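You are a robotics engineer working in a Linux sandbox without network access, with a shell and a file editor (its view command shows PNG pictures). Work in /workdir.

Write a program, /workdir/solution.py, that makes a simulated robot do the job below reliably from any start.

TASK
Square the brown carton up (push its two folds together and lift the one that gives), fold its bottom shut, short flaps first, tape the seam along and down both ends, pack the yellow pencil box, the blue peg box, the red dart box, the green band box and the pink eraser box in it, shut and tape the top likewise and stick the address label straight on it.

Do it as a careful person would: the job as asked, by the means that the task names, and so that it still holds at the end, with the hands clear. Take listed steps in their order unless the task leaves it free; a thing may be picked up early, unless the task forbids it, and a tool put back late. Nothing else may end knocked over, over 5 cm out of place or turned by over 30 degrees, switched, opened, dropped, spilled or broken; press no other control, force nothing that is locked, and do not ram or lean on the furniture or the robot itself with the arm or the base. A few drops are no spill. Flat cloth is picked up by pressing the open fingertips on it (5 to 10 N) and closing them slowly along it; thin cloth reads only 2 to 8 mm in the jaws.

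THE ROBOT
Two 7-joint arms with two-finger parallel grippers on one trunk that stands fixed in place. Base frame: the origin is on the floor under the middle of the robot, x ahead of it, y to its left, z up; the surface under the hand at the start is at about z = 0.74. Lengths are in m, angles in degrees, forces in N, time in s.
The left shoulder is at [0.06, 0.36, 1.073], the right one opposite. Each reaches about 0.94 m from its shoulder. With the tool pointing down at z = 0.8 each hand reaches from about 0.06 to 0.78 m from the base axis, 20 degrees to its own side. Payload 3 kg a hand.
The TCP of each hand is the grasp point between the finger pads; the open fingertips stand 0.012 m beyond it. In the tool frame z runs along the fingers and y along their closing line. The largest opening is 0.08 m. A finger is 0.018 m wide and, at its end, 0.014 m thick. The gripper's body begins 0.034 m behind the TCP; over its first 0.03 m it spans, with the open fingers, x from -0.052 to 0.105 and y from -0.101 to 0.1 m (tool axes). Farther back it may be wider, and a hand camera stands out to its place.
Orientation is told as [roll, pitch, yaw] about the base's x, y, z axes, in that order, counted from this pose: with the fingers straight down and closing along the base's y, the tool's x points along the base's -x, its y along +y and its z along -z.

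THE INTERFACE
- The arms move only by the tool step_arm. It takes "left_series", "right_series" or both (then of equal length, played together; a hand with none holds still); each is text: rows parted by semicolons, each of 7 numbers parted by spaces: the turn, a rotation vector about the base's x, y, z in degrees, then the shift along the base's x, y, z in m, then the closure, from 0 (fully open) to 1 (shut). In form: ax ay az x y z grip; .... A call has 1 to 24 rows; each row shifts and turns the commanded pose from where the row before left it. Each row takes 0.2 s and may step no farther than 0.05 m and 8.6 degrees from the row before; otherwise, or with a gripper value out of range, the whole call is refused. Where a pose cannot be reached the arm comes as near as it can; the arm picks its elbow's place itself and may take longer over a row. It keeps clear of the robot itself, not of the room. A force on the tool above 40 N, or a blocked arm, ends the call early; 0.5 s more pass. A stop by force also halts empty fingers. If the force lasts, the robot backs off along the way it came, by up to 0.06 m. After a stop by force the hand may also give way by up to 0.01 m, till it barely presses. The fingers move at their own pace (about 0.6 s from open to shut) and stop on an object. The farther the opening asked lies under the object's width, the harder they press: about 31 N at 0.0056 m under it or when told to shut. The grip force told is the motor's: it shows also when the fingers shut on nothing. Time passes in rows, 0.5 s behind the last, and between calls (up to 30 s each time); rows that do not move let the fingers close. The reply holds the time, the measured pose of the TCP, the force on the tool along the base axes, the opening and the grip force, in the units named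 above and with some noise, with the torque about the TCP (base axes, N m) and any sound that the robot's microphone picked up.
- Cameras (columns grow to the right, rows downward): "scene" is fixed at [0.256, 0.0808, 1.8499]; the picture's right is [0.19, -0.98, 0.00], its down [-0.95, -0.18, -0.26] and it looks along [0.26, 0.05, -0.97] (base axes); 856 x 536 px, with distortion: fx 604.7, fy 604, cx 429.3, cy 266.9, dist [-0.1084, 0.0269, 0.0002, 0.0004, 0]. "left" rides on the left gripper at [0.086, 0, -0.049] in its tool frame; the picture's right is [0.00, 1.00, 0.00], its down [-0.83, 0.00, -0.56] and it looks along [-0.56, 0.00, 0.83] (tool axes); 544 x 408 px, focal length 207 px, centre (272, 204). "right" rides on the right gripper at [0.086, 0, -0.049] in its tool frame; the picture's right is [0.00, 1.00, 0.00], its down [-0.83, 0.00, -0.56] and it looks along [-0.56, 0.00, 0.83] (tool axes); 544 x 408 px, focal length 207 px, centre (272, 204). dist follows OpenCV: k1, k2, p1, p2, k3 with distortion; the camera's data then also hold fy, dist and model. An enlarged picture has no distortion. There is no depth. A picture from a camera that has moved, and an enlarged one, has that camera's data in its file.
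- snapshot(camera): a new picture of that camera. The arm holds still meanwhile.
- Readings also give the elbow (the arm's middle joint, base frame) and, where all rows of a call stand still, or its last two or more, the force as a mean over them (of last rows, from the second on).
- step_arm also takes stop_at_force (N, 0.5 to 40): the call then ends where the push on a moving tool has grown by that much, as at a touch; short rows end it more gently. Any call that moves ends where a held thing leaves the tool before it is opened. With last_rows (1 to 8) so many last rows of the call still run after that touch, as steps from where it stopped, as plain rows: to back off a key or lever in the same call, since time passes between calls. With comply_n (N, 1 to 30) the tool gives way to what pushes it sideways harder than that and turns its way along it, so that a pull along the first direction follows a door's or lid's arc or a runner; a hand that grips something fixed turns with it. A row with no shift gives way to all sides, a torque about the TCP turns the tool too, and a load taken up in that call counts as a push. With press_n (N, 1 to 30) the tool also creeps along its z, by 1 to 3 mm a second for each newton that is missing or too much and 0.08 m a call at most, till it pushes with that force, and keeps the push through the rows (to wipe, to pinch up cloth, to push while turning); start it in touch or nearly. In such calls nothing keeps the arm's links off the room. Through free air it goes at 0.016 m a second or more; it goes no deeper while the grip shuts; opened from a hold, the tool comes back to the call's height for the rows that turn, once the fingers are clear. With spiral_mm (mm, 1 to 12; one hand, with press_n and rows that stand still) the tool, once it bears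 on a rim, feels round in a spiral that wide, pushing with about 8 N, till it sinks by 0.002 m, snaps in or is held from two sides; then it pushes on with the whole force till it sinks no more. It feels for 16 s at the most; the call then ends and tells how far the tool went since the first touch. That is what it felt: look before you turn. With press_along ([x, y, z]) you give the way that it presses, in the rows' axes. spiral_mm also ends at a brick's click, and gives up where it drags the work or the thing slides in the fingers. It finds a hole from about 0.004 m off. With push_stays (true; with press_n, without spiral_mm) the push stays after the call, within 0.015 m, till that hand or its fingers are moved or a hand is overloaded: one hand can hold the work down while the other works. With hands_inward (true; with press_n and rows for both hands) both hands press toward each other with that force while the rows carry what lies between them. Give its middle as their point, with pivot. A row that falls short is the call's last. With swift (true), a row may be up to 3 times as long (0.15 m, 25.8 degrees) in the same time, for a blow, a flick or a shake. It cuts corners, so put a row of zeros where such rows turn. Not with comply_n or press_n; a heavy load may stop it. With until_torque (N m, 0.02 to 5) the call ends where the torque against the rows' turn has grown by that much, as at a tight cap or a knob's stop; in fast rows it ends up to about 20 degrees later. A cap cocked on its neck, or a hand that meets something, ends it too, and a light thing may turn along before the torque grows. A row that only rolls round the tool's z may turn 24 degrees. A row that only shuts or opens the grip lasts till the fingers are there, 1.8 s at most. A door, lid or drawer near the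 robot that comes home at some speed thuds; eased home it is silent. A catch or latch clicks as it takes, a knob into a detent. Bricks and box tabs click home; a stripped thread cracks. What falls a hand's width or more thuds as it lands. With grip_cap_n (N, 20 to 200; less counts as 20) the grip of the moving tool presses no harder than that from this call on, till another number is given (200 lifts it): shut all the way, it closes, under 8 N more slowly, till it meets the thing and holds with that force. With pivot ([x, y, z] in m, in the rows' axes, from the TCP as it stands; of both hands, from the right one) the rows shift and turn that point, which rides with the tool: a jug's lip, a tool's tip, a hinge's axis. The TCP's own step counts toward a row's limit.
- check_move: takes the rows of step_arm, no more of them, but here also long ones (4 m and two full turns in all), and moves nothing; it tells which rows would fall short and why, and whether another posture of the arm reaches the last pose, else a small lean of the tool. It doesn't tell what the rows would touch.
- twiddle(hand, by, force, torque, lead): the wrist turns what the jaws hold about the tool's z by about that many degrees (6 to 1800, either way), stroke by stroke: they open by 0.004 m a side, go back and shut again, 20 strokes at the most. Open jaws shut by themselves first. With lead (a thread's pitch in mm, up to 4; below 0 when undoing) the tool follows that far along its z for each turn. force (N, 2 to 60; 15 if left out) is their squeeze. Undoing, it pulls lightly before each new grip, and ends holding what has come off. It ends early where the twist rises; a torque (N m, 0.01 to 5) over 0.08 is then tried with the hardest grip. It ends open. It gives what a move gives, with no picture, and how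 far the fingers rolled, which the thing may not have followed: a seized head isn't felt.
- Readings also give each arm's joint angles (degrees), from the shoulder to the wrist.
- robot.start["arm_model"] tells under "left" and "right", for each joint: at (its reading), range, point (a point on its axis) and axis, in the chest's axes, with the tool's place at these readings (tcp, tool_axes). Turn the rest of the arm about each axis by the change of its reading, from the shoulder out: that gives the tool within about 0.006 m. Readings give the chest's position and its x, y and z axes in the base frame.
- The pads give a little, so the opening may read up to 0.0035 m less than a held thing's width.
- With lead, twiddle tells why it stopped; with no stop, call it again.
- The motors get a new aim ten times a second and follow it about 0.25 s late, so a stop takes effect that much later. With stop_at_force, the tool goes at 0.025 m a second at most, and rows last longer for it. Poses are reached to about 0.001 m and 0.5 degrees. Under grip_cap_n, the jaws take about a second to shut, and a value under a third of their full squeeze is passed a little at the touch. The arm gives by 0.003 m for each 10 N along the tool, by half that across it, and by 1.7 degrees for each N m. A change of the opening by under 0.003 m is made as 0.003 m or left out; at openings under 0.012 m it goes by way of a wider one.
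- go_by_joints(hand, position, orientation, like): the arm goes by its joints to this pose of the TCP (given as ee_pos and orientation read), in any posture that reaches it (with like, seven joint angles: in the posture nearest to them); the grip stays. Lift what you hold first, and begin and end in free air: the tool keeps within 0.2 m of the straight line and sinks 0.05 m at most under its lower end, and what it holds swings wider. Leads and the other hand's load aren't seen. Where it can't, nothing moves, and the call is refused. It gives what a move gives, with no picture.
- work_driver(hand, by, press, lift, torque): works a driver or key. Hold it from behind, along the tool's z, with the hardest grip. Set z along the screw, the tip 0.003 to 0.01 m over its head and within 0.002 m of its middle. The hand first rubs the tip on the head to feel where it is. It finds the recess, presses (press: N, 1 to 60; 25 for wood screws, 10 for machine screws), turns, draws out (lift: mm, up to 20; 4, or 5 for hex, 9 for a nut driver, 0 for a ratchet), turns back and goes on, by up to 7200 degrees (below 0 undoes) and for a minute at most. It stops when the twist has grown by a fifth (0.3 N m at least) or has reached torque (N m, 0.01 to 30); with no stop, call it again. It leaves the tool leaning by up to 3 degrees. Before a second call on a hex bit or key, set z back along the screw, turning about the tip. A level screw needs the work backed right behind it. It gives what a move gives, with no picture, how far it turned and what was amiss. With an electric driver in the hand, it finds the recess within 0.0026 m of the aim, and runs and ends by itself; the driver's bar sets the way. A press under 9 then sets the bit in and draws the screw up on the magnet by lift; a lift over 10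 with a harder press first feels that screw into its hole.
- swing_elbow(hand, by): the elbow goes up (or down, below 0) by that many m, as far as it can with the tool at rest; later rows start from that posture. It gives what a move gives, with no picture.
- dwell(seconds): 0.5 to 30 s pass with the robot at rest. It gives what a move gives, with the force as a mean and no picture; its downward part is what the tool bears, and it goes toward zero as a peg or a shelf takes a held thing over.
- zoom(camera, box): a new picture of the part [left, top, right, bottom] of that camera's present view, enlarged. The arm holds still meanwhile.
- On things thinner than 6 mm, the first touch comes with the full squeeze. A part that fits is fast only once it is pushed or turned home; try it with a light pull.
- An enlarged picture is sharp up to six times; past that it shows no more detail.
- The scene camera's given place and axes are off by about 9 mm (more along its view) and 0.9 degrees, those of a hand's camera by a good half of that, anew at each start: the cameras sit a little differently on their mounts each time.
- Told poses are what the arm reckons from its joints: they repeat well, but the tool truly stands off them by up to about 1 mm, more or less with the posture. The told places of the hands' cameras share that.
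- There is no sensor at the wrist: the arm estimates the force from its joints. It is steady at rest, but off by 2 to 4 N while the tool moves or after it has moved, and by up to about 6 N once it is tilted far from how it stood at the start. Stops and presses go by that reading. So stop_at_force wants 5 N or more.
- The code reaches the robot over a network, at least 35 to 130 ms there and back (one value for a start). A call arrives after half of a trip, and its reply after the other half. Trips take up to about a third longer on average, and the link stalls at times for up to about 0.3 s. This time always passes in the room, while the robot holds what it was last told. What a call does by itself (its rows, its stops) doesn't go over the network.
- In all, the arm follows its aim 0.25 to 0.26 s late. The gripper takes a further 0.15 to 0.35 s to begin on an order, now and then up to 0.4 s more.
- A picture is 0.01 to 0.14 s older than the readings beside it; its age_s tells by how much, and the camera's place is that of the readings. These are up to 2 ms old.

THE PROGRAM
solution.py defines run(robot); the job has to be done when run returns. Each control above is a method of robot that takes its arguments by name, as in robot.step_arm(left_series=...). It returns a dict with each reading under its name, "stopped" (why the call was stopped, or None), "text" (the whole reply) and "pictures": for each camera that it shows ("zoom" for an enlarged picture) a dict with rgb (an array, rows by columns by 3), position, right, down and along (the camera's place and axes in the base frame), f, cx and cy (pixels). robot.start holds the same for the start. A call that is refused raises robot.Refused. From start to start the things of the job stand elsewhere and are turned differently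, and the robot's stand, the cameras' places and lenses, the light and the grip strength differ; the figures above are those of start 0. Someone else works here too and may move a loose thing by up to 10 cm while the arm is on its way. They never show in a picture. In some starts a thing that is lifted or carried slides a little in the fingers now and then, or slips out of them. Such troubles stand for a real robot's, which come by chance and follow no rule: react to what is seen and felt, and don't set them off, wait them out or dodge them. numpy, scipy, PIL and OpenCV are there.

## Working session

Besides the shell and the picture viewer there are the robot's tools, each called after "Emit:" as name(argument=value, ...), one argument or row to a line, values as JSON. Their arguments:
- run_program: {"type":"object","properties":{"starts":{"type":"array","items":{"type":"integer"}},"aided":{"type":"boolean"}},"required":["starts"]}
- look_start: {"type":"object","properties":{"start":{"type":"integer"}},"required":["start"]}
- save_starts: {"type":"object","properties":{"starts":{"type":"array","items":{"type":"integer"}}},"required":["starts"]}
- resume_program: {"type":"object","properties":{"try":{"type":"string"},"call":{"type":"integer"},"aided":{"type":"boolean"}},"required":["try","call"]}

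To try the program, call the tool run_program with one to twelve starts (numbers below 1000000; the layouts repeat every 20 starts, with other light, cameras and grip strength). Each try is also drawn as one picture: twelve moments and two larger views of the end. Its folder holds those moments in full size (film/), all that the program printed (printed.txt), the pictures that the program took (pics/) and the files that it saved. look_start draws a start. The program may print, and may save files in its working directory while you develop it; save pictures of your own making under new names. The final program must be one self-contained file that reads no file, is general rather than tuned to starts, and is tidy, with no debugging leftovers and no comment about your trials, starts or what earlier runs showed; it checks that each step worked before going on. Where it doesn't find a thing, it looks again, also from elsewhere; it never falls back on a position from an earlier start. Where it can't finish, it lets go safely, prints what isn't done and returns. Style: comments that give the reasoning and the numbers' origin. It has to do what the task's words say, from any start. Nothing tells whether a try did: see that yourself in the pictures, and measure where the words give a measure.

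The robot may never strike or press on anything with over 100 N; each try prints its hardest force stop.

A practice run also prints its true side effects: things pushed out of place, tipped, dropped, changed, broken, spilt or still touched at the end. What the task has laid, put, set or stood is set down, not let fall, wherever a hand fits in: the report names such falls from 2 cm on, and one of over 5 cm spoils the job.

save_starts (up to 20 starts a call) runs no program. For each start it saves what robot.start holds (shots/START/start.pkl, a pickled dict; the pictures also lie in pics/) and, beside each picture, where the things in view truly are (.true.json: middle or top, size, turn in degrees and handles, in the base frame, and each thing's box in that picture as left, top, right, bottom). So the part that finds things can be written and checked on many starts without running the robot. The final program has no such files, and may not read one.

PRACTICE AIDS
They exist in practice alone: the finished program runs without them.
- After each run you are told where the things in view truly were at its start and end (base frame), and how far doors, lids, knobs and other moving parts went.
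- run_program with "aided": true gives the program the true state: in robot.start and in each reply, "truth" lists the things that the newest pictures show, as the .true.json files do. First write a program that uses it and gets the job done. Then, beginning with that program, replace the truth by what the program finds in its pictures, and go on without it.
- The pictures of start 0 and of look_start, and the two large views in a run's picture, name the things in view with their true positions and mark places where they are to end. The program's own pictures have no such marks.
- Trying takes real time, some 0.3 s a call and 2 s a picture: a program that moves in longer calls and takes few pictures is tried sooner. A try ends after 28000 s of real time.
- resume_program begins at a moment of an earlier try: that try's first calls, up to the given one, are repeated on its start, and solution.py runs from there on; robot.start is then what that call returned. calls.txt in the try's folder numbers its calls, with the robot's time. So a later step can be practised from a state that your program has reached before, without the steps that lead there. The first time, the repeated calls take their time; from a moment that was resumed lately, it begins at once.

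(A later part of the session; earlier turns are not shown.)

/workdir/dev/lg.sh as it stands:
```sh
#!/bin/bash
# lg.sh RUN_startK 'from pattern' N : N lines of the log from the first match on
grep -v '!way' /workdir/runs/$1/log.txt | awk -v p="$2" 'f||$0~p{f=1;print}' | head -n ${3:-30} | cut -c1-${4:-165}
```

View /workdir/pics/m.png

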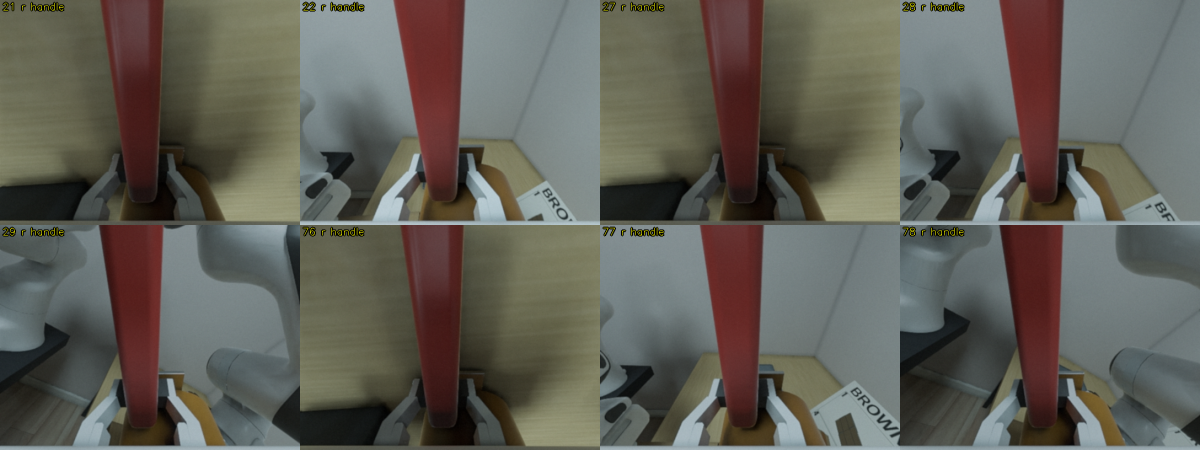

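Emit:
run_program(
  starts=[120,121,122,123,124,125,126,127],
  aided=true,
)

```text
start 120: the program ran to its end; ended at 724 s after 424 calls; force stops 0; side effects: none; picture: runs/108_start120/film.png
truly, at the start (base frame, m): yellow pencil box middle [0.42, 0.548, 0.754], turned 28.0 degrees; brown carton inside top [0.459, 0.199, 0.813], turned -113.0 degrees; blue peg box middle [0.457, 0.472, 0.76], turned 28.0 degrees; red dart box middle [0.5, 0.398, 0.755], turned 28.0 degrees; green band box middle [0.532, 0.569, 0.761], turned 28.0 degrees; pink eraser box middle [0.58, 0.481, 0.757], turned 28.0 degrees; address label middle [0.494, -0.353, 0.815], turned -66.0 degrees; brown carton back top flap middle [0.517, 0.023, 0.751], turned to 0.0 degrees (shut 90.0, open 0.0); brown carton back wall middle [0.442, 0.055, 0.751], turned to 178.0 degrees (shut 90.0, open 0.0); brown carton back bottom flap middle [0.367, 0.086, 0.751], turned to 0.0 degrees (shut 90.0, open 0.0); red tape gun middle [0.492, -0.157, 0.769], turned -6.0 degrees; brown carton front top flap middle [0.571, 0.152, 0.742], turned to 0.0 degrees (shut 90.0, open 0.0); brown carton left top flap middle [0.579, 0.182, 0.748], turned to 0.0 degrees (shut 90.0, open 0.0); brown carton left wall middle [0.507, 0.212, 0.748], turned to 2.0 degrees (shut 90.0, open 0.0); brown carton front bottom flap middle [0.421, 0.215, 0.742], turned to 0.0 degrees (shut 90.0, open 0.0); brown carton left bottom flap middle [0.436, 0.242, 0.748], turned to 0.0 degrees (shut 90.0, open 0.0)
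truly, at the end (base frame, m): brown carton middle [0.473, 0.12, 0.787], turned -2.0 degrees; yellow pencil box middle [0.516, 0.047, 0.757], turned -93.0 degrees; brown carton inside top [0.47, 0.048, 0.748], turned -2.0 degrees; blue peg box middle [0.467, 0.05, 0.759], turned -92.0 degrees; red dart box middle [0.423, 0.052, 0.758], turned -92.0 degrees; green band box middle [0.517, 0.046, 0.784], turned -92.0 degrees; pink eraser box middle [0.425, 0.05, 0.782], turned -92.0 degrees; address label middle [0.494, -0.353, 0.815], turned -66.0 degrees; label feeder middle [0.518, -0.342, 0.777], turned -66.0 degrees; brown carton front top flap middle [0.472, 0.092, 0.856], turned to 50.2 degrees (shut 90.0, open 0.0); brown carton left top flap middle [0.404, 0.051, 0.831], turned to 86.9 degrees (shut 90.0, open 0.0); brown carton right top flap middle [0.536, 0.045, 0.831], turned to 86.8 degrees (shut 90.0, open 0.0); grey stock tray middle [0.501, 0.495, 0.746], turned 28.0 degrees; brown carton back top flap middle [0.469, 0.003, 0.856], turned to 49.7 degrees (shut 90.0, open 0.0); red tape gun middle [0.481, -0.167, 0.769], turned -7.0 degrees; brown carton left wall middle [0.369, 0.052, 0.787], turned to 89.8 degrees (shut 90.0, open 0.0)
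truly, parts that move: brown carton back top flap turns from 90 (shut) to 0 (open) degrees: 0 at the start, -0.1 to 87.2 on the way, 49.7 at the end; brown carton back wall turns from 90 (shut) to 0 (open) degrees: 178 at the start, 45 to 178 on the way, 90.2 at the end; brown carton back bottom flap turns from 90 (shut) to 0 (open) degrees: 0 at the start, -1.5 to 90.2 on the way, 90 at the end; brown carton front top flap turns from 90 (shut) to 0 (open) degrees: 0 at the start, 0 to 88.1 on the way, 50.2 at the end; brown carton left top flap turns from 90 (shut) to 0 (open) degrees: 0 at the start, 0 to 108.5 on the way, 86.9 at the end; brown carton left wall turns from 90 (shut) to 0 (open) degrees: 2 at the start, 2 to 135 on the way, 89.8 at the end; brown carton front bottom flap turns from 90 (shut) to 0 (open) degrees: 0 at the start, -1.5 to 90.2 on the way, 90 at the end; brown carton left bottom flap turns from 90 (shut) to 0 (open) degrees: 0 at the start, 0 to 108.6 on the way, 89.7 at the end
Could not tape the top: the tape gun has slipped out of the fingers
Could not tape the top: the left arm finds no clear way to [ 0.38 -0.07  0.95]
Could not tape the top: the left arm finds no clear way to [ 0.39 -0.04  0.95]
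Could not tape the top: the left arm finds no clear way to [ 0.39 -0.    0.95]
Could not tape the top: the left arm finds no clear way to [ 0.4  -0.05  0.95]
ABORT

start 121: the program ran to its end; ended at 807 s after 441 calls; force stops 0; side effects: none; picture: runs/108_start121/film.png
truly, at the start (base frame, m): brown carton middle [0.462, 0.053, 0.742], turned -68.0 degrees; yellow pencil box middle [0.511, 0.32, 0.754], turned 99.0 degrees; brown carton inside top [0.426, 0.038, 0.813], turned -68.0 degrees; blue peg box middle [0.596, 0.331, 0.76], turned 99.0 degrees; red dart box middle [0.679, 0.347, 0.755], turned 99.0 degrees; green band box middle [0.529, 0.434, 0.761], turned 99.0 degrees; pink eraser box middle [0.628, 0.449, 0.757], turned 99.0 degrees; address label middle [0.473, -0.537, 0.815], turned -75.0 degrees; carton leaflet middle [0.763, -0.092, 0.873], turned -84.0 degrees; brown carton right top flap middle [0.598, -0.075, 0.744], turned to -0.0 degrees (shut 90.0, open 0.0); brown carton back top flap middle [0.59, -0.046, 0.751], turned to 0.0 degrees (shut 90.0, open 0.0); brown carton right wall middle [0.526, -0.105, 0.744], turned to 2.0 degrees (shut 90.0, open 0.0); brown carton back wall middle [0.515, -0.077, 0.751], turned to 178.0 degrees (shut 90.0, open 0.0); grey stock tray middle [0.588, 0.38, 0.746], turned 99.0 degrees; brown carton right bottom flap middle [0.455, -0.134, 0.744], turned to -0.0 degrees (shut 90.0, open 0.0); red tape gun middle [0.458, -0.297, 0.769], turned 3.0 degrees
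truly, at the end (base frame, m): brown carton middle [0.438, 0.121, 0.787], turned -2.0 degrees; yellow pencil box middle [0.479, 0.049, 0.757], turned 89.0 degrees; brown carton inside top [0.436, 0.049, 0.748], turned -2.0 degrees; blue peg box middle [0.432, 0.051, 0.759], turned 88.0 degrees; red dart box middle [0.384, 0.051, 0.758], turned 88.0 degrees; green band box middle [0.477, 0.047, 0.784], turned -92.0 degrees; pink eraser box middle [0.389, 0.051, 0.782], turned -92.0 degrees; address label middle [0.438, 0.026, 0.835], turned -92.0 degrees; label feeder middle [0.498, -0.53, 0.777], turned -75.0 degrees; red tape gun middle [0.462, -0.297, 0.769], turned 3.0 degrees; brown carton front top flap middle [0.437, 0.085, 0.833], turned to 90.0 degrees (shut 90.0, open 0.0); grey stock tray middle [0.588, 0.38, 0.746], turned 99.0 degrees; brown carton right top flap middle [0.502, 0.047, 0.829], turned to 89.7 degrees (shut 90.0, open 0.0); brown carton left top flap middle [0.37, 0.051, 0.829], turned to 89.7 degrees (shut 90.0, open 0.0); brown carton back top flap middle [0.435, 0.013, 0.833], turned to 89.9 degrees (shut 90.0, open 0.0); brown carton right wall middle [0.538, 0.046, 0.787], turned to 89.7 degrees (shut 90.0, open 0.0)
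truly, parts that move: brown carton right top flap turns from 90 (shut) to 0 (open) degrees: -0 at the start, -0 to 108.3 on the way, 89.7 at the end; brown carton back top flap turns from 90 (shut) to 0 (open) degrees: 0 at the start, -0.1 to 90.1 on the way, 89.9 at the end; brown carton right wall turns from 90 (shut) to 0 (open) degrees: 2 at the start, 2 to 135 on the way, 89.7 at the end; brown carton back wall turns from 90 (shut) to 0 (open) degrees: 178 at the start, 45 to 178 on the way, 90.3 at the end; brown carton right bottom flap turns from 90 (shut) to 0 (open) degrees: -0 at the start, -0 to 108 on the way, 89.7 at the end; brown carton back bottom flap turns from 90 (shut) to 0 (open) degrees: 0 at the start, -0.9 to 90.1 on the way, 90 at the end; brown carton front bottom flap turns from 90 (shut) to 0 (open) degrees: 0 at the start, -1.2 to 90.1 on the way, 90 at the end; brown carton left bottom flap turns from 90 (shut) to 0 (open) degrees: 0 at the start, 0 to 108.5 on the way, 89.7 at the end

start 122: the program ran to its end; ended at 860 s after 490 calls; force stops 0; side effects: none; picture: runs/108_start122/film.png
truly, at the start (base frame, m): brown carton middle [0.567, 0.186, 0.742], turned -102.0 degrees; yellow pencil box middle [0.821, 0.501, 0.754], turned -101.0 degrees; brown carton inside top [0.528, 0.194, 0.813], turned -102.0 degrees; blue peg box middle [0.738, 0.52, 0.76], turned -101.0 degrees; red dart box middle [0.654, 0.534, 0.755], turned -101.0 degrees; green band box middle [0.766, 0.401, 0.761], turned -101.0 degrees; pink eraser box middle [0.668, 0.42, 0.757], turned -101.0 degrees; address label middle [0.625, -0.361, 0.815], turned -89.0 degrees; brown carton right wall middle [0.533, 0.019, 0.744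], turned to 2.0 degrees (shut 90.0, open 0.0); brown carton back wall middle [0.539, 0.049, 0.751], turned to 178.0 degrees (shut 90.0, open 0.0); brown carton right top flap middle [0.609, 0.004, 0.744], turned to -0.0 degrees (shut 90.0, open 0.0); red tape gun middle [0.589, -0.155, 0.769], turned 2.0 degrees; brown carton right bottom flap middle [0.457, 0.035, 0.744], turned to -0.0 degrees (shut 90.0, open 0.0); brown carton back top flap middle [0.619, 0.033, 0.751], turned to 0.0 degrees (shut 90.0, open 0.0); brown carton back bottom flap middle [0.459, 0.065, 0.751], turned to 0.0 degrees (shut 90.0, open 0.0); brown carton front top flap middle [0.646, 0.17, 0.742], turned to 0.0 degrees (shut 90.0, open 0.0)
truly, at the end (base frame, m): brown carton middle [0.522, 0.122, 0.787], turned -3.0 degrees; yellow pencil box middle [0.565, 0.05, 0.757], turned -92.0 degrees; brown carton inside top [0.519, 0.051, 0.748], turned -3.0 degrees; blue peg box middle [0.517, 0.052, 0.759], turned -93.0 degrees; red dart box middle [0.469, 0.054, 0.758], turned -92.0 degrees; green band box middle [0.563, 0.048, 0.784], turned -93.0 degrees; pink eraser box middle [0.471, 0.054, 0.782], turned -93.0 degrees; address label middle [0.521, 0.024, 0.835], turned -94.0 degrees; brown carton front top flap middle [0.52, 0.087, 0.833], turned to 90.0 degrees (shut 90.0, open 0.0); brown carton left top flap middle [0.453, 0.054, 0.829], turned to 89.7 degrees (shut 90.0, open 0.0); label feeder middle [0.651, -0.361, 0.777], turned -89.0 degrees; brown carton right top flap middle [0.585, 0.048, 0.829], turned to 89.7 degrees (shut 90.0, open 0.0); brown carton left wall middle [0.417, 0.055, 0.787], turned to 89.7 degrees (shut 90.0, open 0.0); brown carton back top flap middle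 [0.518, 0.014, 0.833], turned to 89.9 degrees (shut 90.0, open 0.0); brown carton front bottom flap middle [0.52, 0.087, 0.742], turned to 90.0 degrees (shut 90.0, open 0.0); brown carton left bottom flap middle [0.453, 0.054, 0.745], turned to 89.7 degrees (shut 90.0, open 0.0)
truly, parts that move: brown carton right wall turns from 90 (shut) to 0 (open) degrees: 2 at the start, 2 to 135 on the way, 89.7 at the end; brown carton back wall turns from 90 (shut) to 0 (open) degrees: 178 at the start, 45 to 178 on the way, 90.3 at the end; brown carton right top flap turns from 90 (shut) to 0 (open) degrees: -0 at the start, -0 to 109.6 on the way, 89.7 at the end; brown carton right bottom flap turns from 90 (shut) to 0 (open) degrees: -0 at the start, -0 to 107.1 on the way, 89.7 at the end; brown carton back top flap turns from 90 (shut) to 0 (open) degrees: 0 at the start, -0.9 to 90 on the way, 89.9 at the end; brown carton back bottom flap turns from 90 (shut) to 0 (open) degrees: 0 at the start, -1.1 to 90.1 on the way, 90 at the end; brown carton front top flap turns from 90 (shut) to 0 (open) degrees: 0 at the start, 0 to 90 on the way, 90 at the end; brown carton left bottom flap turns from 90 (shut) to 0 (open) degrees: 0 at the start, 0 to 109.5 on the way, 89.7 at the end
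Could not tape the top: a flap has slipped past the finger that holds it down

start 123: the program ran to its end; ended at 818 s after 479 calls; force stops 0; side effects: none; picture: runs/108_start123/film.png
truly, at the start (base frame, m): brown carton middle [0.436, 0.139, 0.742], turned -99.0 degrees; yellow pencil box middle [0.618, 0.349, 0.754], turned -175.0 degrees; brown carton inside top [0.397, 0.145, 0.813], turned -99.0 degrees; blue peg box middle [0.613, 0.434, 0.76], turned -175.0 degrees; red dart box middle [0.602, 0.518, 0.755], turned -175.0 degrees; green band box middle [0.507, 0.374, 0.761], turned -175.0 degrees; pink eraser box middle [0.497, 0.473, 0.757], turned -175.0 degrees; address label middle [0.478, -0.431, 0.815], turned -89.0 degrees; brown carton back top flap middle [0.495, -0.011, 0.751], turned to 0.0 degrees (shut 90.0, open 0.0); grey stock tray middle [0.564, 0.429, 0.746], turned -175.0 degrees; brown carton back wall middle [0.415, 0.001, 0.751], turned to 178.0 degrees (shut 90.0, open 0.0); carton leaflet middle [0.77, 0.037, 0.873], turned -82.0 degrees; brown carton right wall middle [0.41, -0.029, 0.744], turned to 2.0 degrees (shut 90.0, open 0.0); red tape gun middle [0.425, -0.22, 0.769], turned -4.0 degrees; brown carton front top flap middle [0.516, 0.127, 0.742], turned to 0.0 degrees (shut 90.0, open 0.0); brown carton left top flap middle [0.517, 0.157, 0.748], turned to 0.0 degrees (shut 90.0, open 0.0)
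truly, at the end (base frame, m): brown carton middle [0.449, 0.122, 0.787], turned -4.0 degrees; yellow pencil box middle [0.491, 0.049, 0.757], turned 86.0 degrees; brown carton inside top [0.444, 0.05, 0.748], turned -4.0 degrees; blue peg box middle [0.441, 0.051, 0.759], turned 86.0 degrees; red dart box middle [0.396, 0.055, 0.758], turned 86.0 degrees; green band box middle [0.488, 0.046, 0.784], turned 86.0 degrees; pink eraser box middle [0.396, 0.054, 0.782], turned 86.0 degrees; address label middle [0.447, 0.028, 0.835], turned -94.0 degrees; label feeder middle [0.504, -0.43, 0.777], turned -89.0 degrees; brown carton front top flap middle [0.447, 0.086, 0.833], turned to 90.0 degrees (shut 90.0, open 0.0); red tape gun middle [0.426, -0.22, 0.769], turned -4.0 degrees; brown carton left top flap middle [0.379, 0.054, 0.829], turned to 89.7 degrees (shut 90.0, open 0.0); grey stock tray middle [0.564, 0.429, 0.746], turned -175.0 degrees; brown carton right top flap middle [0.511, 0.045, 0.829], turned to 89.7 degrees (shut 90.0, open 0.0); brown carton back top flap middle [0.442, 0.014, 0.833], turned to 90.0 degrees (shut 90.0, open 0.0); brown carton left wall middle [0.343, 0.057, 0.787], turned to 89.8 degrees (shut 90.0, open 0.0)
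truly, parts that move: brown carton back top flap turns from 90 (shut) to 0 (open) degrees: 0 at the start, 0 to 90.1 on the way, 90 at the end; brown carton back wall turns from 90 (shut) to 0 (open) degrees: 178 at the start, 45 to 178 on the way, 90.2 at the end; brown carton right wall turns from 90 (shut) to 0 (open) degrees: 2 at the start, 2 to 135 on the way, 89.8 at the end; brown carton front top flap turns from 90 (shut) to 0 (open) degrees: 0 at the start, -0.2 to 90.1 on the way, 90 at the end; brown carton left top flap turns from 90 (shut) to 0 (open) degrees: 0 at the start, 0 to 108.5 on the way, 89.7 at the end; brown carton right bottom flap turns from 90 (shut) to 0 (open) degrees: -0 at the start, -0 to 108 on the way, 89.7 at the end; brown carton back bottom flap turns from 90 (shut) to 0 (open) degrees: 0 at the start, -1.5 to 90.1 on the way, 90 at the end; brown carton left bottom flap turns from 90 (shut) to 0 (open) degrees: 0 at the start, 0 to 109.8 on the way, 89.7 at the end

start 124: the program ran to its end; ended at 779 s after 446 calls; force stops 0; side effects: none; picture: runs/108_start124/film.png
truly, at the start (base frame, m): brown carton middle [0.434, 0.097, 0.742], turned -90.0 degrees; yellow pencil box middle [0.47, 0.457, 0.754], turned 65.0 degrees; brown carton inside top [0.394, 0.097, 0.813], turned -90.0 degrees; blue peg box middle [0.546, 0.418, 0.76], turned 65.0 degrees; red dart box middle [0.624, 0.385, 0.755], turned 65.0 degrees; green band box middle [0.548, 0.541, 0.761], turned 65.0 degrees; pink eraser box middle [0.638, 0.499, 0.757], turned 65.0 degrees; address label middle [0.487, -0.437, 0.815], turned -61.0 degrees; carton leaflet middle [0.81, 0.031, 0.873], turned -83.0 degrees; grey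 stock tray middle [0.567, 0.464, 0.746], turned 65.0 degrees; brown carton left bottom flap middle [0.357, 0.127, 0.748], turned to 0.0 degrees (shut 90.0, open 0.0); brown carton left wall middle [0.434, 0.127, 0.748], turned to 2.0 degrees (shut 90.0, open 0.0); brown carton back top flap middle [0.515, -0.043, 0.751], turned to 0.0 degrees (shut 90.0, open 0.0); brown carton left top flap middle [0.511, 0.127, 0.748], turned to 0.0 degrees (shut 90.0, open 0.0); brown carton front bottom flap middle [0.353, 0.097, 0.742], turned to 0.0 degrees (shut 90.0, open 0.0); brown carton front top flap middle [0.515, 0.097, 0.742], turned to 0.0 degrees (shut 90.0, open 0.0)
truly, at the end (base frame, m): brown carton middle [0.481, 0.121, 0.787], turned -3.0 degrees; yellow pencil box middle [0.52, 0.047, 0.757], turned 87.0 degrees; brown carton inside top [0.476, 0.049, 0.748], turned -3.0 degrees; blue peg box middle [0.474, 0.048, 0.76], turned 86.0 degrees; red dart box middle [0.427, 0.052, 0.758], turned 86.0 degrees; green band box middle [0.519, 0.044, 0.784], turned -94.0 degrees; pink eraser box middle [0.43, 0.051, 0.782], turned 87.0 degrees; address label middle [0.481, 0.023, 0.836], turned -93.0 degrees; label feeder middle [0.51, -0.424, 0.777], turned -61.0 degrees; brown carton front top flap middle [0.478, 0.085, 0.833], turned to 90.0 degrees (shut 90.0, open 0.0); brown carton left top flap middle [0.41, 0.053, 0.829], turned to 89.7 degrees (shut 90.0, open 0.0); red tape gun middle [0.503, -0.218, 0.769], turned -3.0 degrees; brown carton right top flap middle [0.542, 0.045, 0.829], turned to 89.7 degrees (shut 90.0, open 0.0); grey stock tray middle [0.567, 0.464, 0.746], turned 65.0 degrees; brown carton back top flap middle [0.474, 0.013, 0.833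], turned to 90.0 degrees (shut 90.0, open 0.0); brown carton left wall middle [0.375, 0.055, 0.787], turned to 89.8 degrees (shut 90.0, open 0.0)
truly, parts that move: brown carton left bottom flap turns from 90 (shut) to 0 (open) degrees: 0 at the start, 0 to 108.6 on the way, 89.7 at the end; brown carton left wall turns from 90 (shut) to 0 (open) degrees: 2 at the start, 2 to 135 on the way, 89.8 at the end; brown carton back top flap turns from 90 (shut) to 0 (open) degrees: 0 at the start, 0 to 90.2 on the way, 90 at the end; brown carton left top flap turns from 90 (shut) to 0 (open) degrees: 0 at the start, 0 to 108.7 on the way, 89.7 at the end; brown carton front bottom flap turns from 90 (shut) to 0 (open) degrees: 0 at the start, -1.1 to 90.1 on the way, 90 at the end; brown carton front top flap turns from 90 (shut) to 0 (open) degrees: 0 at the start, -0.4 to 90.2 on the way, 90 at the end; brown carton back wall turns from 90 (shut) to 0 (open) degrees: 178 at the start, 45 to 178 on the way, 90.2 at the end; brown carton right wall turns from 90 (shut) to 0 (open) degrees: 2 at the start, 2 to 135 on the way, 89.8 at the end

start 125: the program ran to its end; ended at 876 s after 481 calls; force stops 0; side effects: none; picture: runs/108_start125/film.png
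truly, at the start (base frame, m): brown carton middle [0.428, 0.02, 0.742], turned -90.0 degrees; yellow pencil box middle [0.495, 0.38, 0.754], turned 58.0 degrees; brown carton inside top [0.388, 0.02, 0.813], turned -90.0 degrees; blue peg box middle [0.565, 0.333, 0.76], turned 58.0 degrees; red dart box middle [0.639, 0.29, 0.755], turned 58.0 degrees; green band box middle [0.582, 0.454, 0.761], turned 58.0 degrees; pink eraser box middle [0.667, 0.401, 0.757], turned 58.0 degrees; address label middle [0.472, -0.485, 0.815], turned -90.0 degrees; carton leaflet middle [0.738, -0.055, 0.873], turned -90.0 degrees; brown carton back top flap middle [0.509, -0.12, 0.751], turned to 0.0 degrees (shut 90.0, open 0.0); grey stock tray middle [0.592, 0.375, 0.746], turned 58.0 degrees; brown carton back wall middle [0.428, -0.12, 0.751], turned to 178.0 degrees (shut 90.0, open 0.0); red tape gun middle [0.454, -0.324, 0.769], turned 0.0 degrees; brown carton front top flap middle [0.509, 0.02, 0.742], turned to 0.0 degrees (shut 90.0, open 0.0); brown carton left top flap middle [0.505, 0.05, 0.748], turned to 0.0 degrees (shut 90.0, open 0.0); brown carton back bottom flap middle [0.347, -0.12, 0.751], turned to 0.0 degrees (shut 90.0, open 0.0)
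truly, at the end (base frame, m): brown carton middle [0.451, 0.12, 0.787], turned -4.0 degrees; yellow pencil box middle [0.492, 0.048, 0.757], turned 86.0 degrees; brown carton inside top [0.447, 0.049, 0.748], turned -4.0 degrees; blue peg box middle [0.444, 0.05, 0.76], turned 86.0 degrees; red dart box middle [0.398, 0.052, 0.758], turned 86.0 degrees; green band box middle [0.491, 0.044, 0.784], turned -94.0 degrees; pink eraser box middle [0.398, 0.05, 0.782], turned 91.0 degrees; address label middle [0.451, 0.023, 0.835], turned -94.0 degrees; label feeder middle [0.498, -0.485, 0.777], turned -90.0 degrees; brown carton front top flap middle [0.449, 0.085, 0.833], turned to 90.0 degrees (shut 90.0, open 0.0); red tape gun middle [0.456, -0.29, 0.769], turned 0.0 degrees; grey stock tray middle [0.592, 0.375, 0.746], turned 58.0 degrees; brown carton left top flap middle [0.381, 0.053, 0.829], turned to 89.7 degrees (shut 90.0, open 0.0); brown carton right top flap middle [0.513, 0.044, 0.829], turned to 89.7 degrees (shut 90.0, open 0.0); brown carton back top flap middle [0.445, 0.013, 0.833], turned to 90.0 degrees (shut 90.0, open 0.0); brown carton left wall middle [0.345, 0.055, 0.787], turned to 89.7 degrees (shut 90.0, open 0.0)
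truly, parts that move: brown carton back top flap turns from 90 (shut) to 0 (open) degrees: 0 at the start, -0.5 to 90.1 on the way, 90 at the end; brown carton back wall turns from 90 (shut) to 0 (open) degrees: 178 at the start, 45 to 178 on the way, 90.3 at the end; brown carton front top flap turns from 90 (shut) to 0 (open) degrees: 0 at the start, -0.2 to 90.1 on the way, 90 at the end; brown carton left top flap turns from 90 (shut) to 0 (open) degrees: 0 at the start, 0 to 108.4 on the way, 89.7 at the end; brown carton back bottom flap turns from 90 (shut) to 0 (open) degrees: 0 at the start, -1.5 to 90.1 on the way, 90 at the end; brown carton front bottom flap turns from 90 (shut) to 0 (open) degrees: 0 at the start, -1.3 to 90.1 on the way, 90 at the end; brown carton left wall turns from 90 (shut) to 0 (open) degrees: 2 at the start, 2 to 135 on the way, 89.7 at the end; brown carton left bottom flap turns from 90 (shut) to 0 (open) degrees: 0 at the start, 0 to 109.1 on the way, 89.7 at the end

start 126: the program ran to its end; ended at 711 s after 400 calls; force stops 5, the hardest at 52 N; side effects: none; picture: runs/108_start126/film.png
truly, at the start (base frame, m): brown carton middle [0.529, -0.012, 0.742], turned -63.0 degrees; yellow pencil box middle [0.559, 0.437, 0.754], turned -2.0 degrees; brown carton inside top [0.493, -0.029, 0.813], turned -63.0 degrees; blue peg box middle [0.553, 0.352, 0.76], turned -2.0 degrees; red dart box middle [0.553, 0.267, 0.755], turned -2.0 degrees; green band box middle [0.666, 0.399, 0.761], turned -2.0 degrees; pink eraser box middle [0.663, 0.299, 0.757], turned -2.0 degrees; address label middle [0.553, -0.513, 0.815], turned -75.0 degrees; brown carton back bottom flap middle [0.52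, -0.173, 0.751], turned to 0.0 degrees (shut 90.0, open 0.0); brown carton back wall middle [0.592, -0.136, 0.751], turned to 178.0 degrees (shut 90.0, open 0.0); brown carton back top flap middle [0.665, -0.099, 0.751], turned to 0.0 degrees (shut 90.0, open 0.0); red tape gun middle [0.558, -0.328, 0.769], turned 8.0 degrees; brown carton front bottom flap middle [0.456, -0.048, 0.742], turned to 0.0 degrees (shut 90.0, open 0.0); grey stock tray middle [0.603, 0.351, 0.746], turned -2.0 degrees; brown carton left bottom flap middle [0.446, -0.02, 0.748], turned to 0.0 degrees (shut 90.0, open 0.0); brown carton left wall middle [0.515, 0.015, 0.748], turned to 2.0 degrees (shut 90.0, open 0.0)
truly, at the end (base frame, m): brown carton middle [0.459, 0.192, 0.787], turned 14.0 degrees; yellow pencil box middle [0.526, 0.134, 0.757], turned -62.0 degrees; brown carton inside top [0.476, 0.122, 0.748], turned 14.0 degrees; blue peg box middle [0.462, 0.12, 0.771], turned -73.0 degrees; red dart box middle [0.482, 0.127, 0.796], turned -74.0 degrees; green band box middle [0.528, 0.136, 0.784], turned -74.0 degrees; pink eraser box middle [0.494, 0.126, 0.818], turned -74.0 degrees; address label middle [0.553, -0.513, 0.815], turned -75.0 degrees; brown carton front top flap middle [0.459, 0.191, 0.869], turned to 0.7 degrees (shut 90.0, open 0.0); brown carton right top flap middle [0.548, 0.14, 0.85], turned to 54.8 degrees (shut 90.0, open 0.0); brown carton left top flap middle [0.404, 0.104, 0.854], turned to 46.5 degrees (shut 90.0, open 0.0); label feeder middle [0.579, -0.507, 0.777], turned -75.0 degrees; brown carton back top flap middle [0.496, 0.054, 0.869], turned to 1.4 degrees (shut 90.0, open 0.0); red tape gun middle [0.557, -0.316, 0.769], turned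 8.0 degrees; brown carton right wall middle [0.576, 0.147, 0.787], turned to 88.9 degrees (shut 90.0, open 0.0); grey stock tray middle [0.603, 0.352, 0.746], turned -2.0 degrees
truly, parts that move: brown carton back bottom flap turns from 90 (shut) to 0 (open) degrees: 0 at the start, -1.3 to 90.1 on the way, 90 at the end; brown carton back wall turns from 90 (shut) to 0 (open) degrees: 178 at the start, 45 to 178 on the way, 91.1 at the end; brown carton back top flap turns from 90 (shut) to 0 (open) degrees: 0 at the start, 0 to 14.1 on the way, 1.4 at the end; brown carton front bottom flap turns from 90 (shut) to 0 (open) degrees: 0 at the start, -1.3 to 90.1 on the way, 89.9 at the end; brown carton left bottom flap turns from 90 (shut) to 0 (open) degrees: 0 at the start, 0 to 109.3 on the way, 89.7 at the end; brown carton left wall turns from 90 (shut) to 0 (open) degrees: 2 at the start, 2 to 135 on the way, 89.5 at the end; brown carton left top flap turns from 90 (shut) to 0 (open) degrees: 0 at the start, 0 to 83.2 on the way, 46.5 at the end; brown carton front top flap turns from 90 (shut) to 0 (open) degrees: 0 at the start, 0 to 2.7 on the way, 0.7 at the end
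Could not fold the top shut: the arm was stopped: stopped in row 17 (left hand): the force on the tool passed its limit at 51 N (the readings are from after the stop); the commanded pose is now the measured one
Could not fold the top shut: the arm was stopped: stopped in row 11 (left hand): the force on the tool passed its limit at 52 N (the readings are from after the stop); the commanded pose is now the measured one
Could not fold the top shut: the arm was stopped: stopped in row 11 (left hand): the force on the tool passed its limit at 47 N (the readings are from after the stop); the commanded pose is now the measured one
Could not fold the top shut: the arm was stopped: stopped in row 4 (right hand): the force on the tool passed its limit at 44 N (the readings are from after the stop); the commanded pose is now the measured one
Could not fold the top shut: the arm was stopped: stopped in row 4 (right hand): the force on the tool passed its limit at 44 N (the readings are from after the stop); the commanded pose is now the measured one
ABORT

start 127: the program ran to its end; ended at 825 s after 444 calls; force stops 0; side effects: none; picture: runs/108_start127/film.png
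truly, at the start (base frame, m): brown carton middle [0.45, 0.091, 0.742], turned -80.0 degrees; yellow pencil box middle [0.485, 0.352, 0.754], turned 102.0 degrees; brown carton inside top [0.411, 0.084, 0.813], turned -80.0 degrees; blue peg box middle [0.569, 0.367, 0.76], turned 102.0 degrees; red dart box middle [0.652, 0.388, 0.755], turned 102.0 degrees; green band box middle [0.497, 0.466, 0.761], turned 102.0 degrees; pink eraser box middle [0.594, 0.487, 0.757], turned 102.0 degrees; address label middle [0.543, -0.426, 0.815], turned -89.0 degrees; brown carton back top flap middle [0.554, -0.034, 0.751], turned to 0.0 degrees (shut 90.0, open 0.0); brown carton back wall middle [0.474, -0.047, 0.751], turned to 178.0 degrees (shut 90.0, open 0.0); brown carton front top flap middle [0.531, 0.104, 0.742], turned to 0.0 degrees (shut 90.0, open 0.0); grey stock tray middle [0.559, 0.416, 0.746], turned 102.0 degrees; brown carton left top flap middle [0.522, 0.133, 0.748], turned to 0.0 degrees (shut 90.0, open 0.0); brown carton right wall middle [0.479, -0.077, 0.744], turned to 2.0 degrees (shut 90.0, open 0.0); carton leaflet middle [0.808, 0.023, 0.873], turned -90.0 degrees; brown carton left wall middle [0.445, 0.121, 0.748], turned to 2.0 degrees (shut 90.0, open 0.0)
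truly, at the end (base frame, m): brown carton middle [0.47, 0.123, 0.787], turned -3.0 degrees; yellow pencil box middle [0.513, 0.049, 0.757], turned 87.0 degrees; brown carton inside top [0.466, 0.051, 0.748], turned -3.0 degrees; blue peg box middle [0.466, 0.051, 0.759], turned 87.0 degrees; red dart box middle [0.42, 0.053, 0.758], turned 87.0 degrees; green band box middle [0.513, 0.048, 0.788], turned 87.0 degrees; pink eraser box middle [0.424, 0.053, 0.782], turned -93.0 degrees; address label middle [0.47, 0.029, 0.835], turned -93.0 degrees; label feeder middle [0.569, -0.426, 0.777], turned -89.0 degrees; brown carton front top flap middle [0.468, 0.087, 0.833], turned to 89.9 degrees (shut 90.0, open 0.0); red tape gun middle [0.479, -0.253, 0.769], turned 2.0 degrees; grey stock tray middle [0.559, 0.416, 0.746], turned 102.0 degrees; brown carton left top flap middle [0.401, 0.054, 0.829], turned to 89.7 degrees (shut 90.0, open 0.0); brown carton right top flap middle [0.533, 0.048, 0.829], turned to 89.7 degrees (shut 90.0, open 0.0); brown carton back top flap middle [0.465, 0.015, 0.833], turned to 89.9 degrees (shut 90.0, open 0.0); brown carton left wall middle [0.365, 0.056, 0.787], turned to 89.8 degrees (shut 90.0, open 0.0)
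truly, parts that move: brown carton back top flap turns from 90 (shut) to 0 (open) degrees: 0 at the start, -0.3 to 90.1 on the way, 89.9 at the end; brown carton back wall turns from 90 (shut) to 0 (open) degrees: 178 at the start, 45 to 178 on the way, 90.2 at the end; brown carton front top flap turns from 90 (shut) to 0 (open) degrees: 0 at the start, 0 to 90 on the way, 89.9 at the end; brown carton left top flap turns from 90 (shut) to 0 (open) degrees: 0 at the start, 0 to 108 on the way, 89.7 at the end; brown carton right wall turns from 90 (shut) to 0 (open) degrees: 2 at the start, 2 to 135 on the way, 89.8 at the end; brown carton left wall turns from 90 (shut) to 0 (open) degrees: 2 at the start, 2 to 135 on the way, 89.8 at the end; brown carton back bottom flap turns from 90 (shut) to 0 (open) degrees: 0 at the start, -1.4 to 90.1 on the way, 90 at the end; brown carton right bottom flap turns from 90 (shut) to 0 (open) degrees: -0 at the start, -0 to 107.1 on the way, 89.7 at the end
```

```bash
cd /workdir; dev/lg.sh 108_start120 '## 13' 36 160; echo ......; dev/lg.sh 108_start126 '## 7' 90 150 | grep -v '^    [a-z]*[0-9]* None\|^   0.0' | awk '/^    (yellow|blue|red|green|pink)[0-9]/{next}{print}' | head -34
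```

```text
## 13 tape the top t=598
[shut] |L (399,51,850) e(0.7,-1.5,5.4) F(-1.8,0.1,11.1) w63.0
   standing (0.471,0.048) d(-1,-1) yaw -2.4 skew 0.0 (90,90,90,90) q0.62 err (-0.2,0.2) 0.5 0.5 
   dark 0.72
    gun65 (0.456,-0.169,0.768) -6 
[gun 37.8] |R (456,-169,768) e(-0.1,0.3,0.3) F(-0.3,0.3,-0.1) w21.8
Could not tape the top: the tape gun has slipped out of the fingers
[] |L (399,51,852) e(0.8,-1.5,7.3) F(-0.9,2.0,5.6) w64.4 |R (456,-169,845) e(0.0,0.0,0.0) F(-2.1,0.1,-1.5) w0.0
   q (46,8,-6,150,-28,14,64) (-0,11,24,144,-1,33,31)
    {'back t': 82.6, 'front t': 83.5} [[0.474, 0.12, 0.787], -3.0, 90]
   standing (0.454,-0.073) d(-17,-121) yaw -1.7 skew 0.0 (90,90,90,90) q0.61 err (-16.4,-120.6) 0.8 0.2 (3,3,40,40)
    gun69 (0.443,-0.180,0.768) -6 err (-0.5,0.4,0.0) 0.8
  !plan left hold_shut (1.37,9.01,3.03,3.91,-1.36) (1.0,1.0,0.0,0.5,0.0) (49,5,6,134,-18,35,67) -> (49,5,6,134,-18,35,67)
Could not tape the top: the left arm finds no clear way to [ 0.38 -0.07  0.95]
[] |L (450,320,1080) e(-0.3,0.5,0.2) F(-0.5,0.1,-0.3) w79.9 |R (445,-168,957) e(0.0,1.1,-0.0) F(-0.4,-0.3,0.0) w15.8
   q (6,-28,-0,146,-0,62,32) (19,-8,7,145,4,47,23)
    {'back t': 49.7, 'left t': 86.9, 'right t': 86.8, 'front t': 50.2} [[0.473, 0.12, 0.787], -2.0, 90]
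   standing (0.449,-0.041) d(-5,32) yaw -2.4 skew 0.0 (90,90,90,90) q0.48 err (-20.9,-88.4) 0.1 0.1 (3,3,40,40)
   standing (0.468,-0.040) d(19,1) yaw -2.3 skew 0.0 (90,90,90,90) q0.61 err (-2.2,-87.5) 0.2 0.1 (3,3,40,40)
    gun72 (0.443,-0.180,0.768) -7 err (-0.0,0.4,0.0) 0.1
  !plan left hold_shut (1.22,10.00,3.03,3.53,-0.30) (1.0,1.0,0.0,0.5,0.0) (75,3,-24,138,-15,33,61) -> (75,3,-24,138,-15,33,61)
Could not tape the top: the left arm finds no clear way to [ 0.39 -0.04  0.95]
[] |L (450,320,1080) e(0.1,-0.3,0.5) F(-0.2,-0.2,-0.8) w79.9 |R (431,-180,966) e(-0.3,-0.5,0.3) F(0.0,-1.6,-1.3) w32.0
   q (7,-28,-1,145,-0,63,33) (23,-12,2,148,4,48,23)
    {'back t': 49.7, 'left t': 86.9, 'right t': 86.8, 'front t': 50.2} [[0.473, 0.12, 0.787], -2.0, 90]
   standing (0.468,-0.006) d(0,34) yaw -2.7 skew 0.0 (90,90,90,90) q0.48 err (-2.1,-53.4) -0.2 0.1 (3,3,40,40)
   standing (0.468,-0.004) d(0,1) yaw -2.4 skew 0.0 (90,90,90,90) q0.57 err (-2.0,-52.2) 0.1 0.1 (3,3,40,40)
    gun75 (0.443,-0.180,0.768) -7 err (-0.2,0.5,0.0) 0.1
  !plan left hold_shut (0.98,8.54,3.03,4.60,-0.14) (1.0,1.0,0.0,1.0,0.0) (31,-2,17,143,-16,31,59) -> (31,-2,17,143,-16,31,59)
Could not tape the top: the left arm finds no clear way to [ 0.39 -0.    0.95]
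[] |L (450,320,1080) e(0.2,-0.0,0.1) F(-1.0,0.3,-1.2) w79.9 |R (432,-180,966) e(-0.2,-0.3,0.3) F(-2.5,-0.8,0.4) w47.9
   q (7,-28,-1,145,-1,62,33) (23,-12,2,148,3,48,23)
    {'back t': 49.7, 'left t': 86.9, 'right t': 86.8, 'front t': 50.2} [[0.473, 0.12, 0.787], -2.0, 90]
   standing (0.466,-0.059) d(-2,-55) yaw -3.4 skew 0.0 (90,90,90,90) q0.57 err (-4.3,-106.8) -0.9 0.1 (3,3,40,40)
   standing (0.470,-0.055) d(4,4) yaw -2.2 skew 0.0 (90,90,90,90) q0.65 err (-0.5,-103.2) 0.3 0.2 (3,3,40,40)
    gun78 (0.442,-0.180,0.768) -7 err (-0.6,0.6,0.0) 0.1
......
## 7 pack the yellow pencil box t=395
  !plan left reach_box (1.88,0.38,3.03,6.88,11.45) (0.7,0.0,0.0,1.0,1.0) (-9,16,-0,136,0,28,-35) -> (-9,16,-0,136,0,28,-35)
[yellow pencil box] |L (561,437,765) e(0.0,0.2,-0.1) F(-0.1,1.0,0.4) w49.0
[let go] |L (565,48,873) e(0.4,0.1,0.2) F(-0.3,0.1,0.8) w56.8 thud
   standing (0.520,0.050) d(0,0) yaw -2.9 skew 0.0 (1,0,0,-0) q0.72 err (-0.8,0.2) -0.1 -0.3 
## 8 pack the blue peg box t=442
[blue peg box] |L (554,354,769) e(-0.1,0.7,0.3) F(-1.6,-0.3,0.3) w42.9
[let go] |L (517,50,872) e(-0.3,-0.2,-0.2) F(0.5,-0.6,0.6) w50.8
   standing (0.520,0.050) d(0,-0) yaw -2.9 skew -0.1 (1,0,0,-0) q0.69 err (-0.8,0.0) -0.1 -0.0 
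## 9 pack the red dart box t=472
[red dart box] |L (555,268,766) e(0.3,0.1,0.0) F(0.5,0.2,0.9) w32.5
[let go] |L (472,53,873) e(0.1,0.2,0.2) F(-0.1,0.4,0.3) w40.6
   standing (0.520,0.050) d(0,0) yaw -2.9 skew -0.0 (1,0,-0,-0) q0.68 err (-0.8,0.2) -0.1 0.0 
## 10 pack the green band box t=500
[green band box] |L (668,399,771) e(-0.0,-0.5,0.2) F(-0.2,0.9,0.3) w44.7
[let go] |L (563,48,873) e(0.1,0.2,0.0) F(0.3,0.3,1.0) w52.8
   standing (0.520,0.050) d(-0,-0) yaw -3.0 skew -0.1 (1,0,0,-0) q0.66 err (-0.9,0.1) -0.0 -0.0 
## 11 pack the pink eraser box t=528
[pink eraser box] |L (632,380,765) e(-0.1,-0.6,-0.3) F(-0.7,0.2,0.4) w38.6
[let go] |L (475,53,873) e(-0.0,0.1,0.0) F(-0.1,-0.3,-0.2) w46.4
   standing (0.521,0.050) d(0,-0) yaw -3.0 skew 0.0 (1,0,-0,-0) q0.66 err (-0.7,0.1) -0.2 0.0 
## 12 fold the top shut t=560
[short] |L (558,63,825) e(-0.6,-0.2,3.0) F(-2.6,1.4,8.6) w0.0
   standing (0.520,0.051) d(-1,0) yaw -2.8 skew 0.0 (1,55,-0,0) q0.75 err (-0.8,-0.0) 0.1 0.1 
Could not fold the top shut: the arm was stopped: stopped in row 17 (left hand): the force on the tool passed its limit at 51 N (the readings are from
[] |L (489,66,861) e(0.0,0.0,0.0) F(0.2,-0.5,5.7) w0.3 |R (451,-420,1079) e(0.8,-0.5,-0.8) F(-1.2,-1.9,0.9) w56.0
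   q (41,16,-6,134,3,30,-61) (-12,-27,3,145,2,63,16)
    {'left t': 74.8, 'right t': 54.8} [[0.532, 0.12, 0.787], -3.0, 90]
   standing (0.536,0.048) d(16,-2) yaw -3.2 skew -0.2 (41,56,0,1) q0.74 err (-0.4,-0.0) 0.1 0.3 
Could not fold the top shut: the arm was stopped: stopped in row 11 (left hand): the force on the tool passed its limit at 52 N (the readings are from
[] |L (505,64,859) e(0.0,0.0,0.0) F(-0.1,2.0,6.7) w0.0 |R (451,-420,1079) e(0.8,-0.5,-0.7) F(-1.3,-2.2,0.4) w71.9
   q (41,18,-7,131,4,31,-62) (-12,-27,3,145,2,63,16)
    {'left t': 76.7, 'right t': 54.7} [[0.547, 0.118, 0.787], -3.0, 90]
   standing (0.549,0.046) d(13,-3) yaw -3.8 skew -0.2 (43,55,-0,1) q0.72 err (-0.7,0.1) -0.1 -0.1 
```

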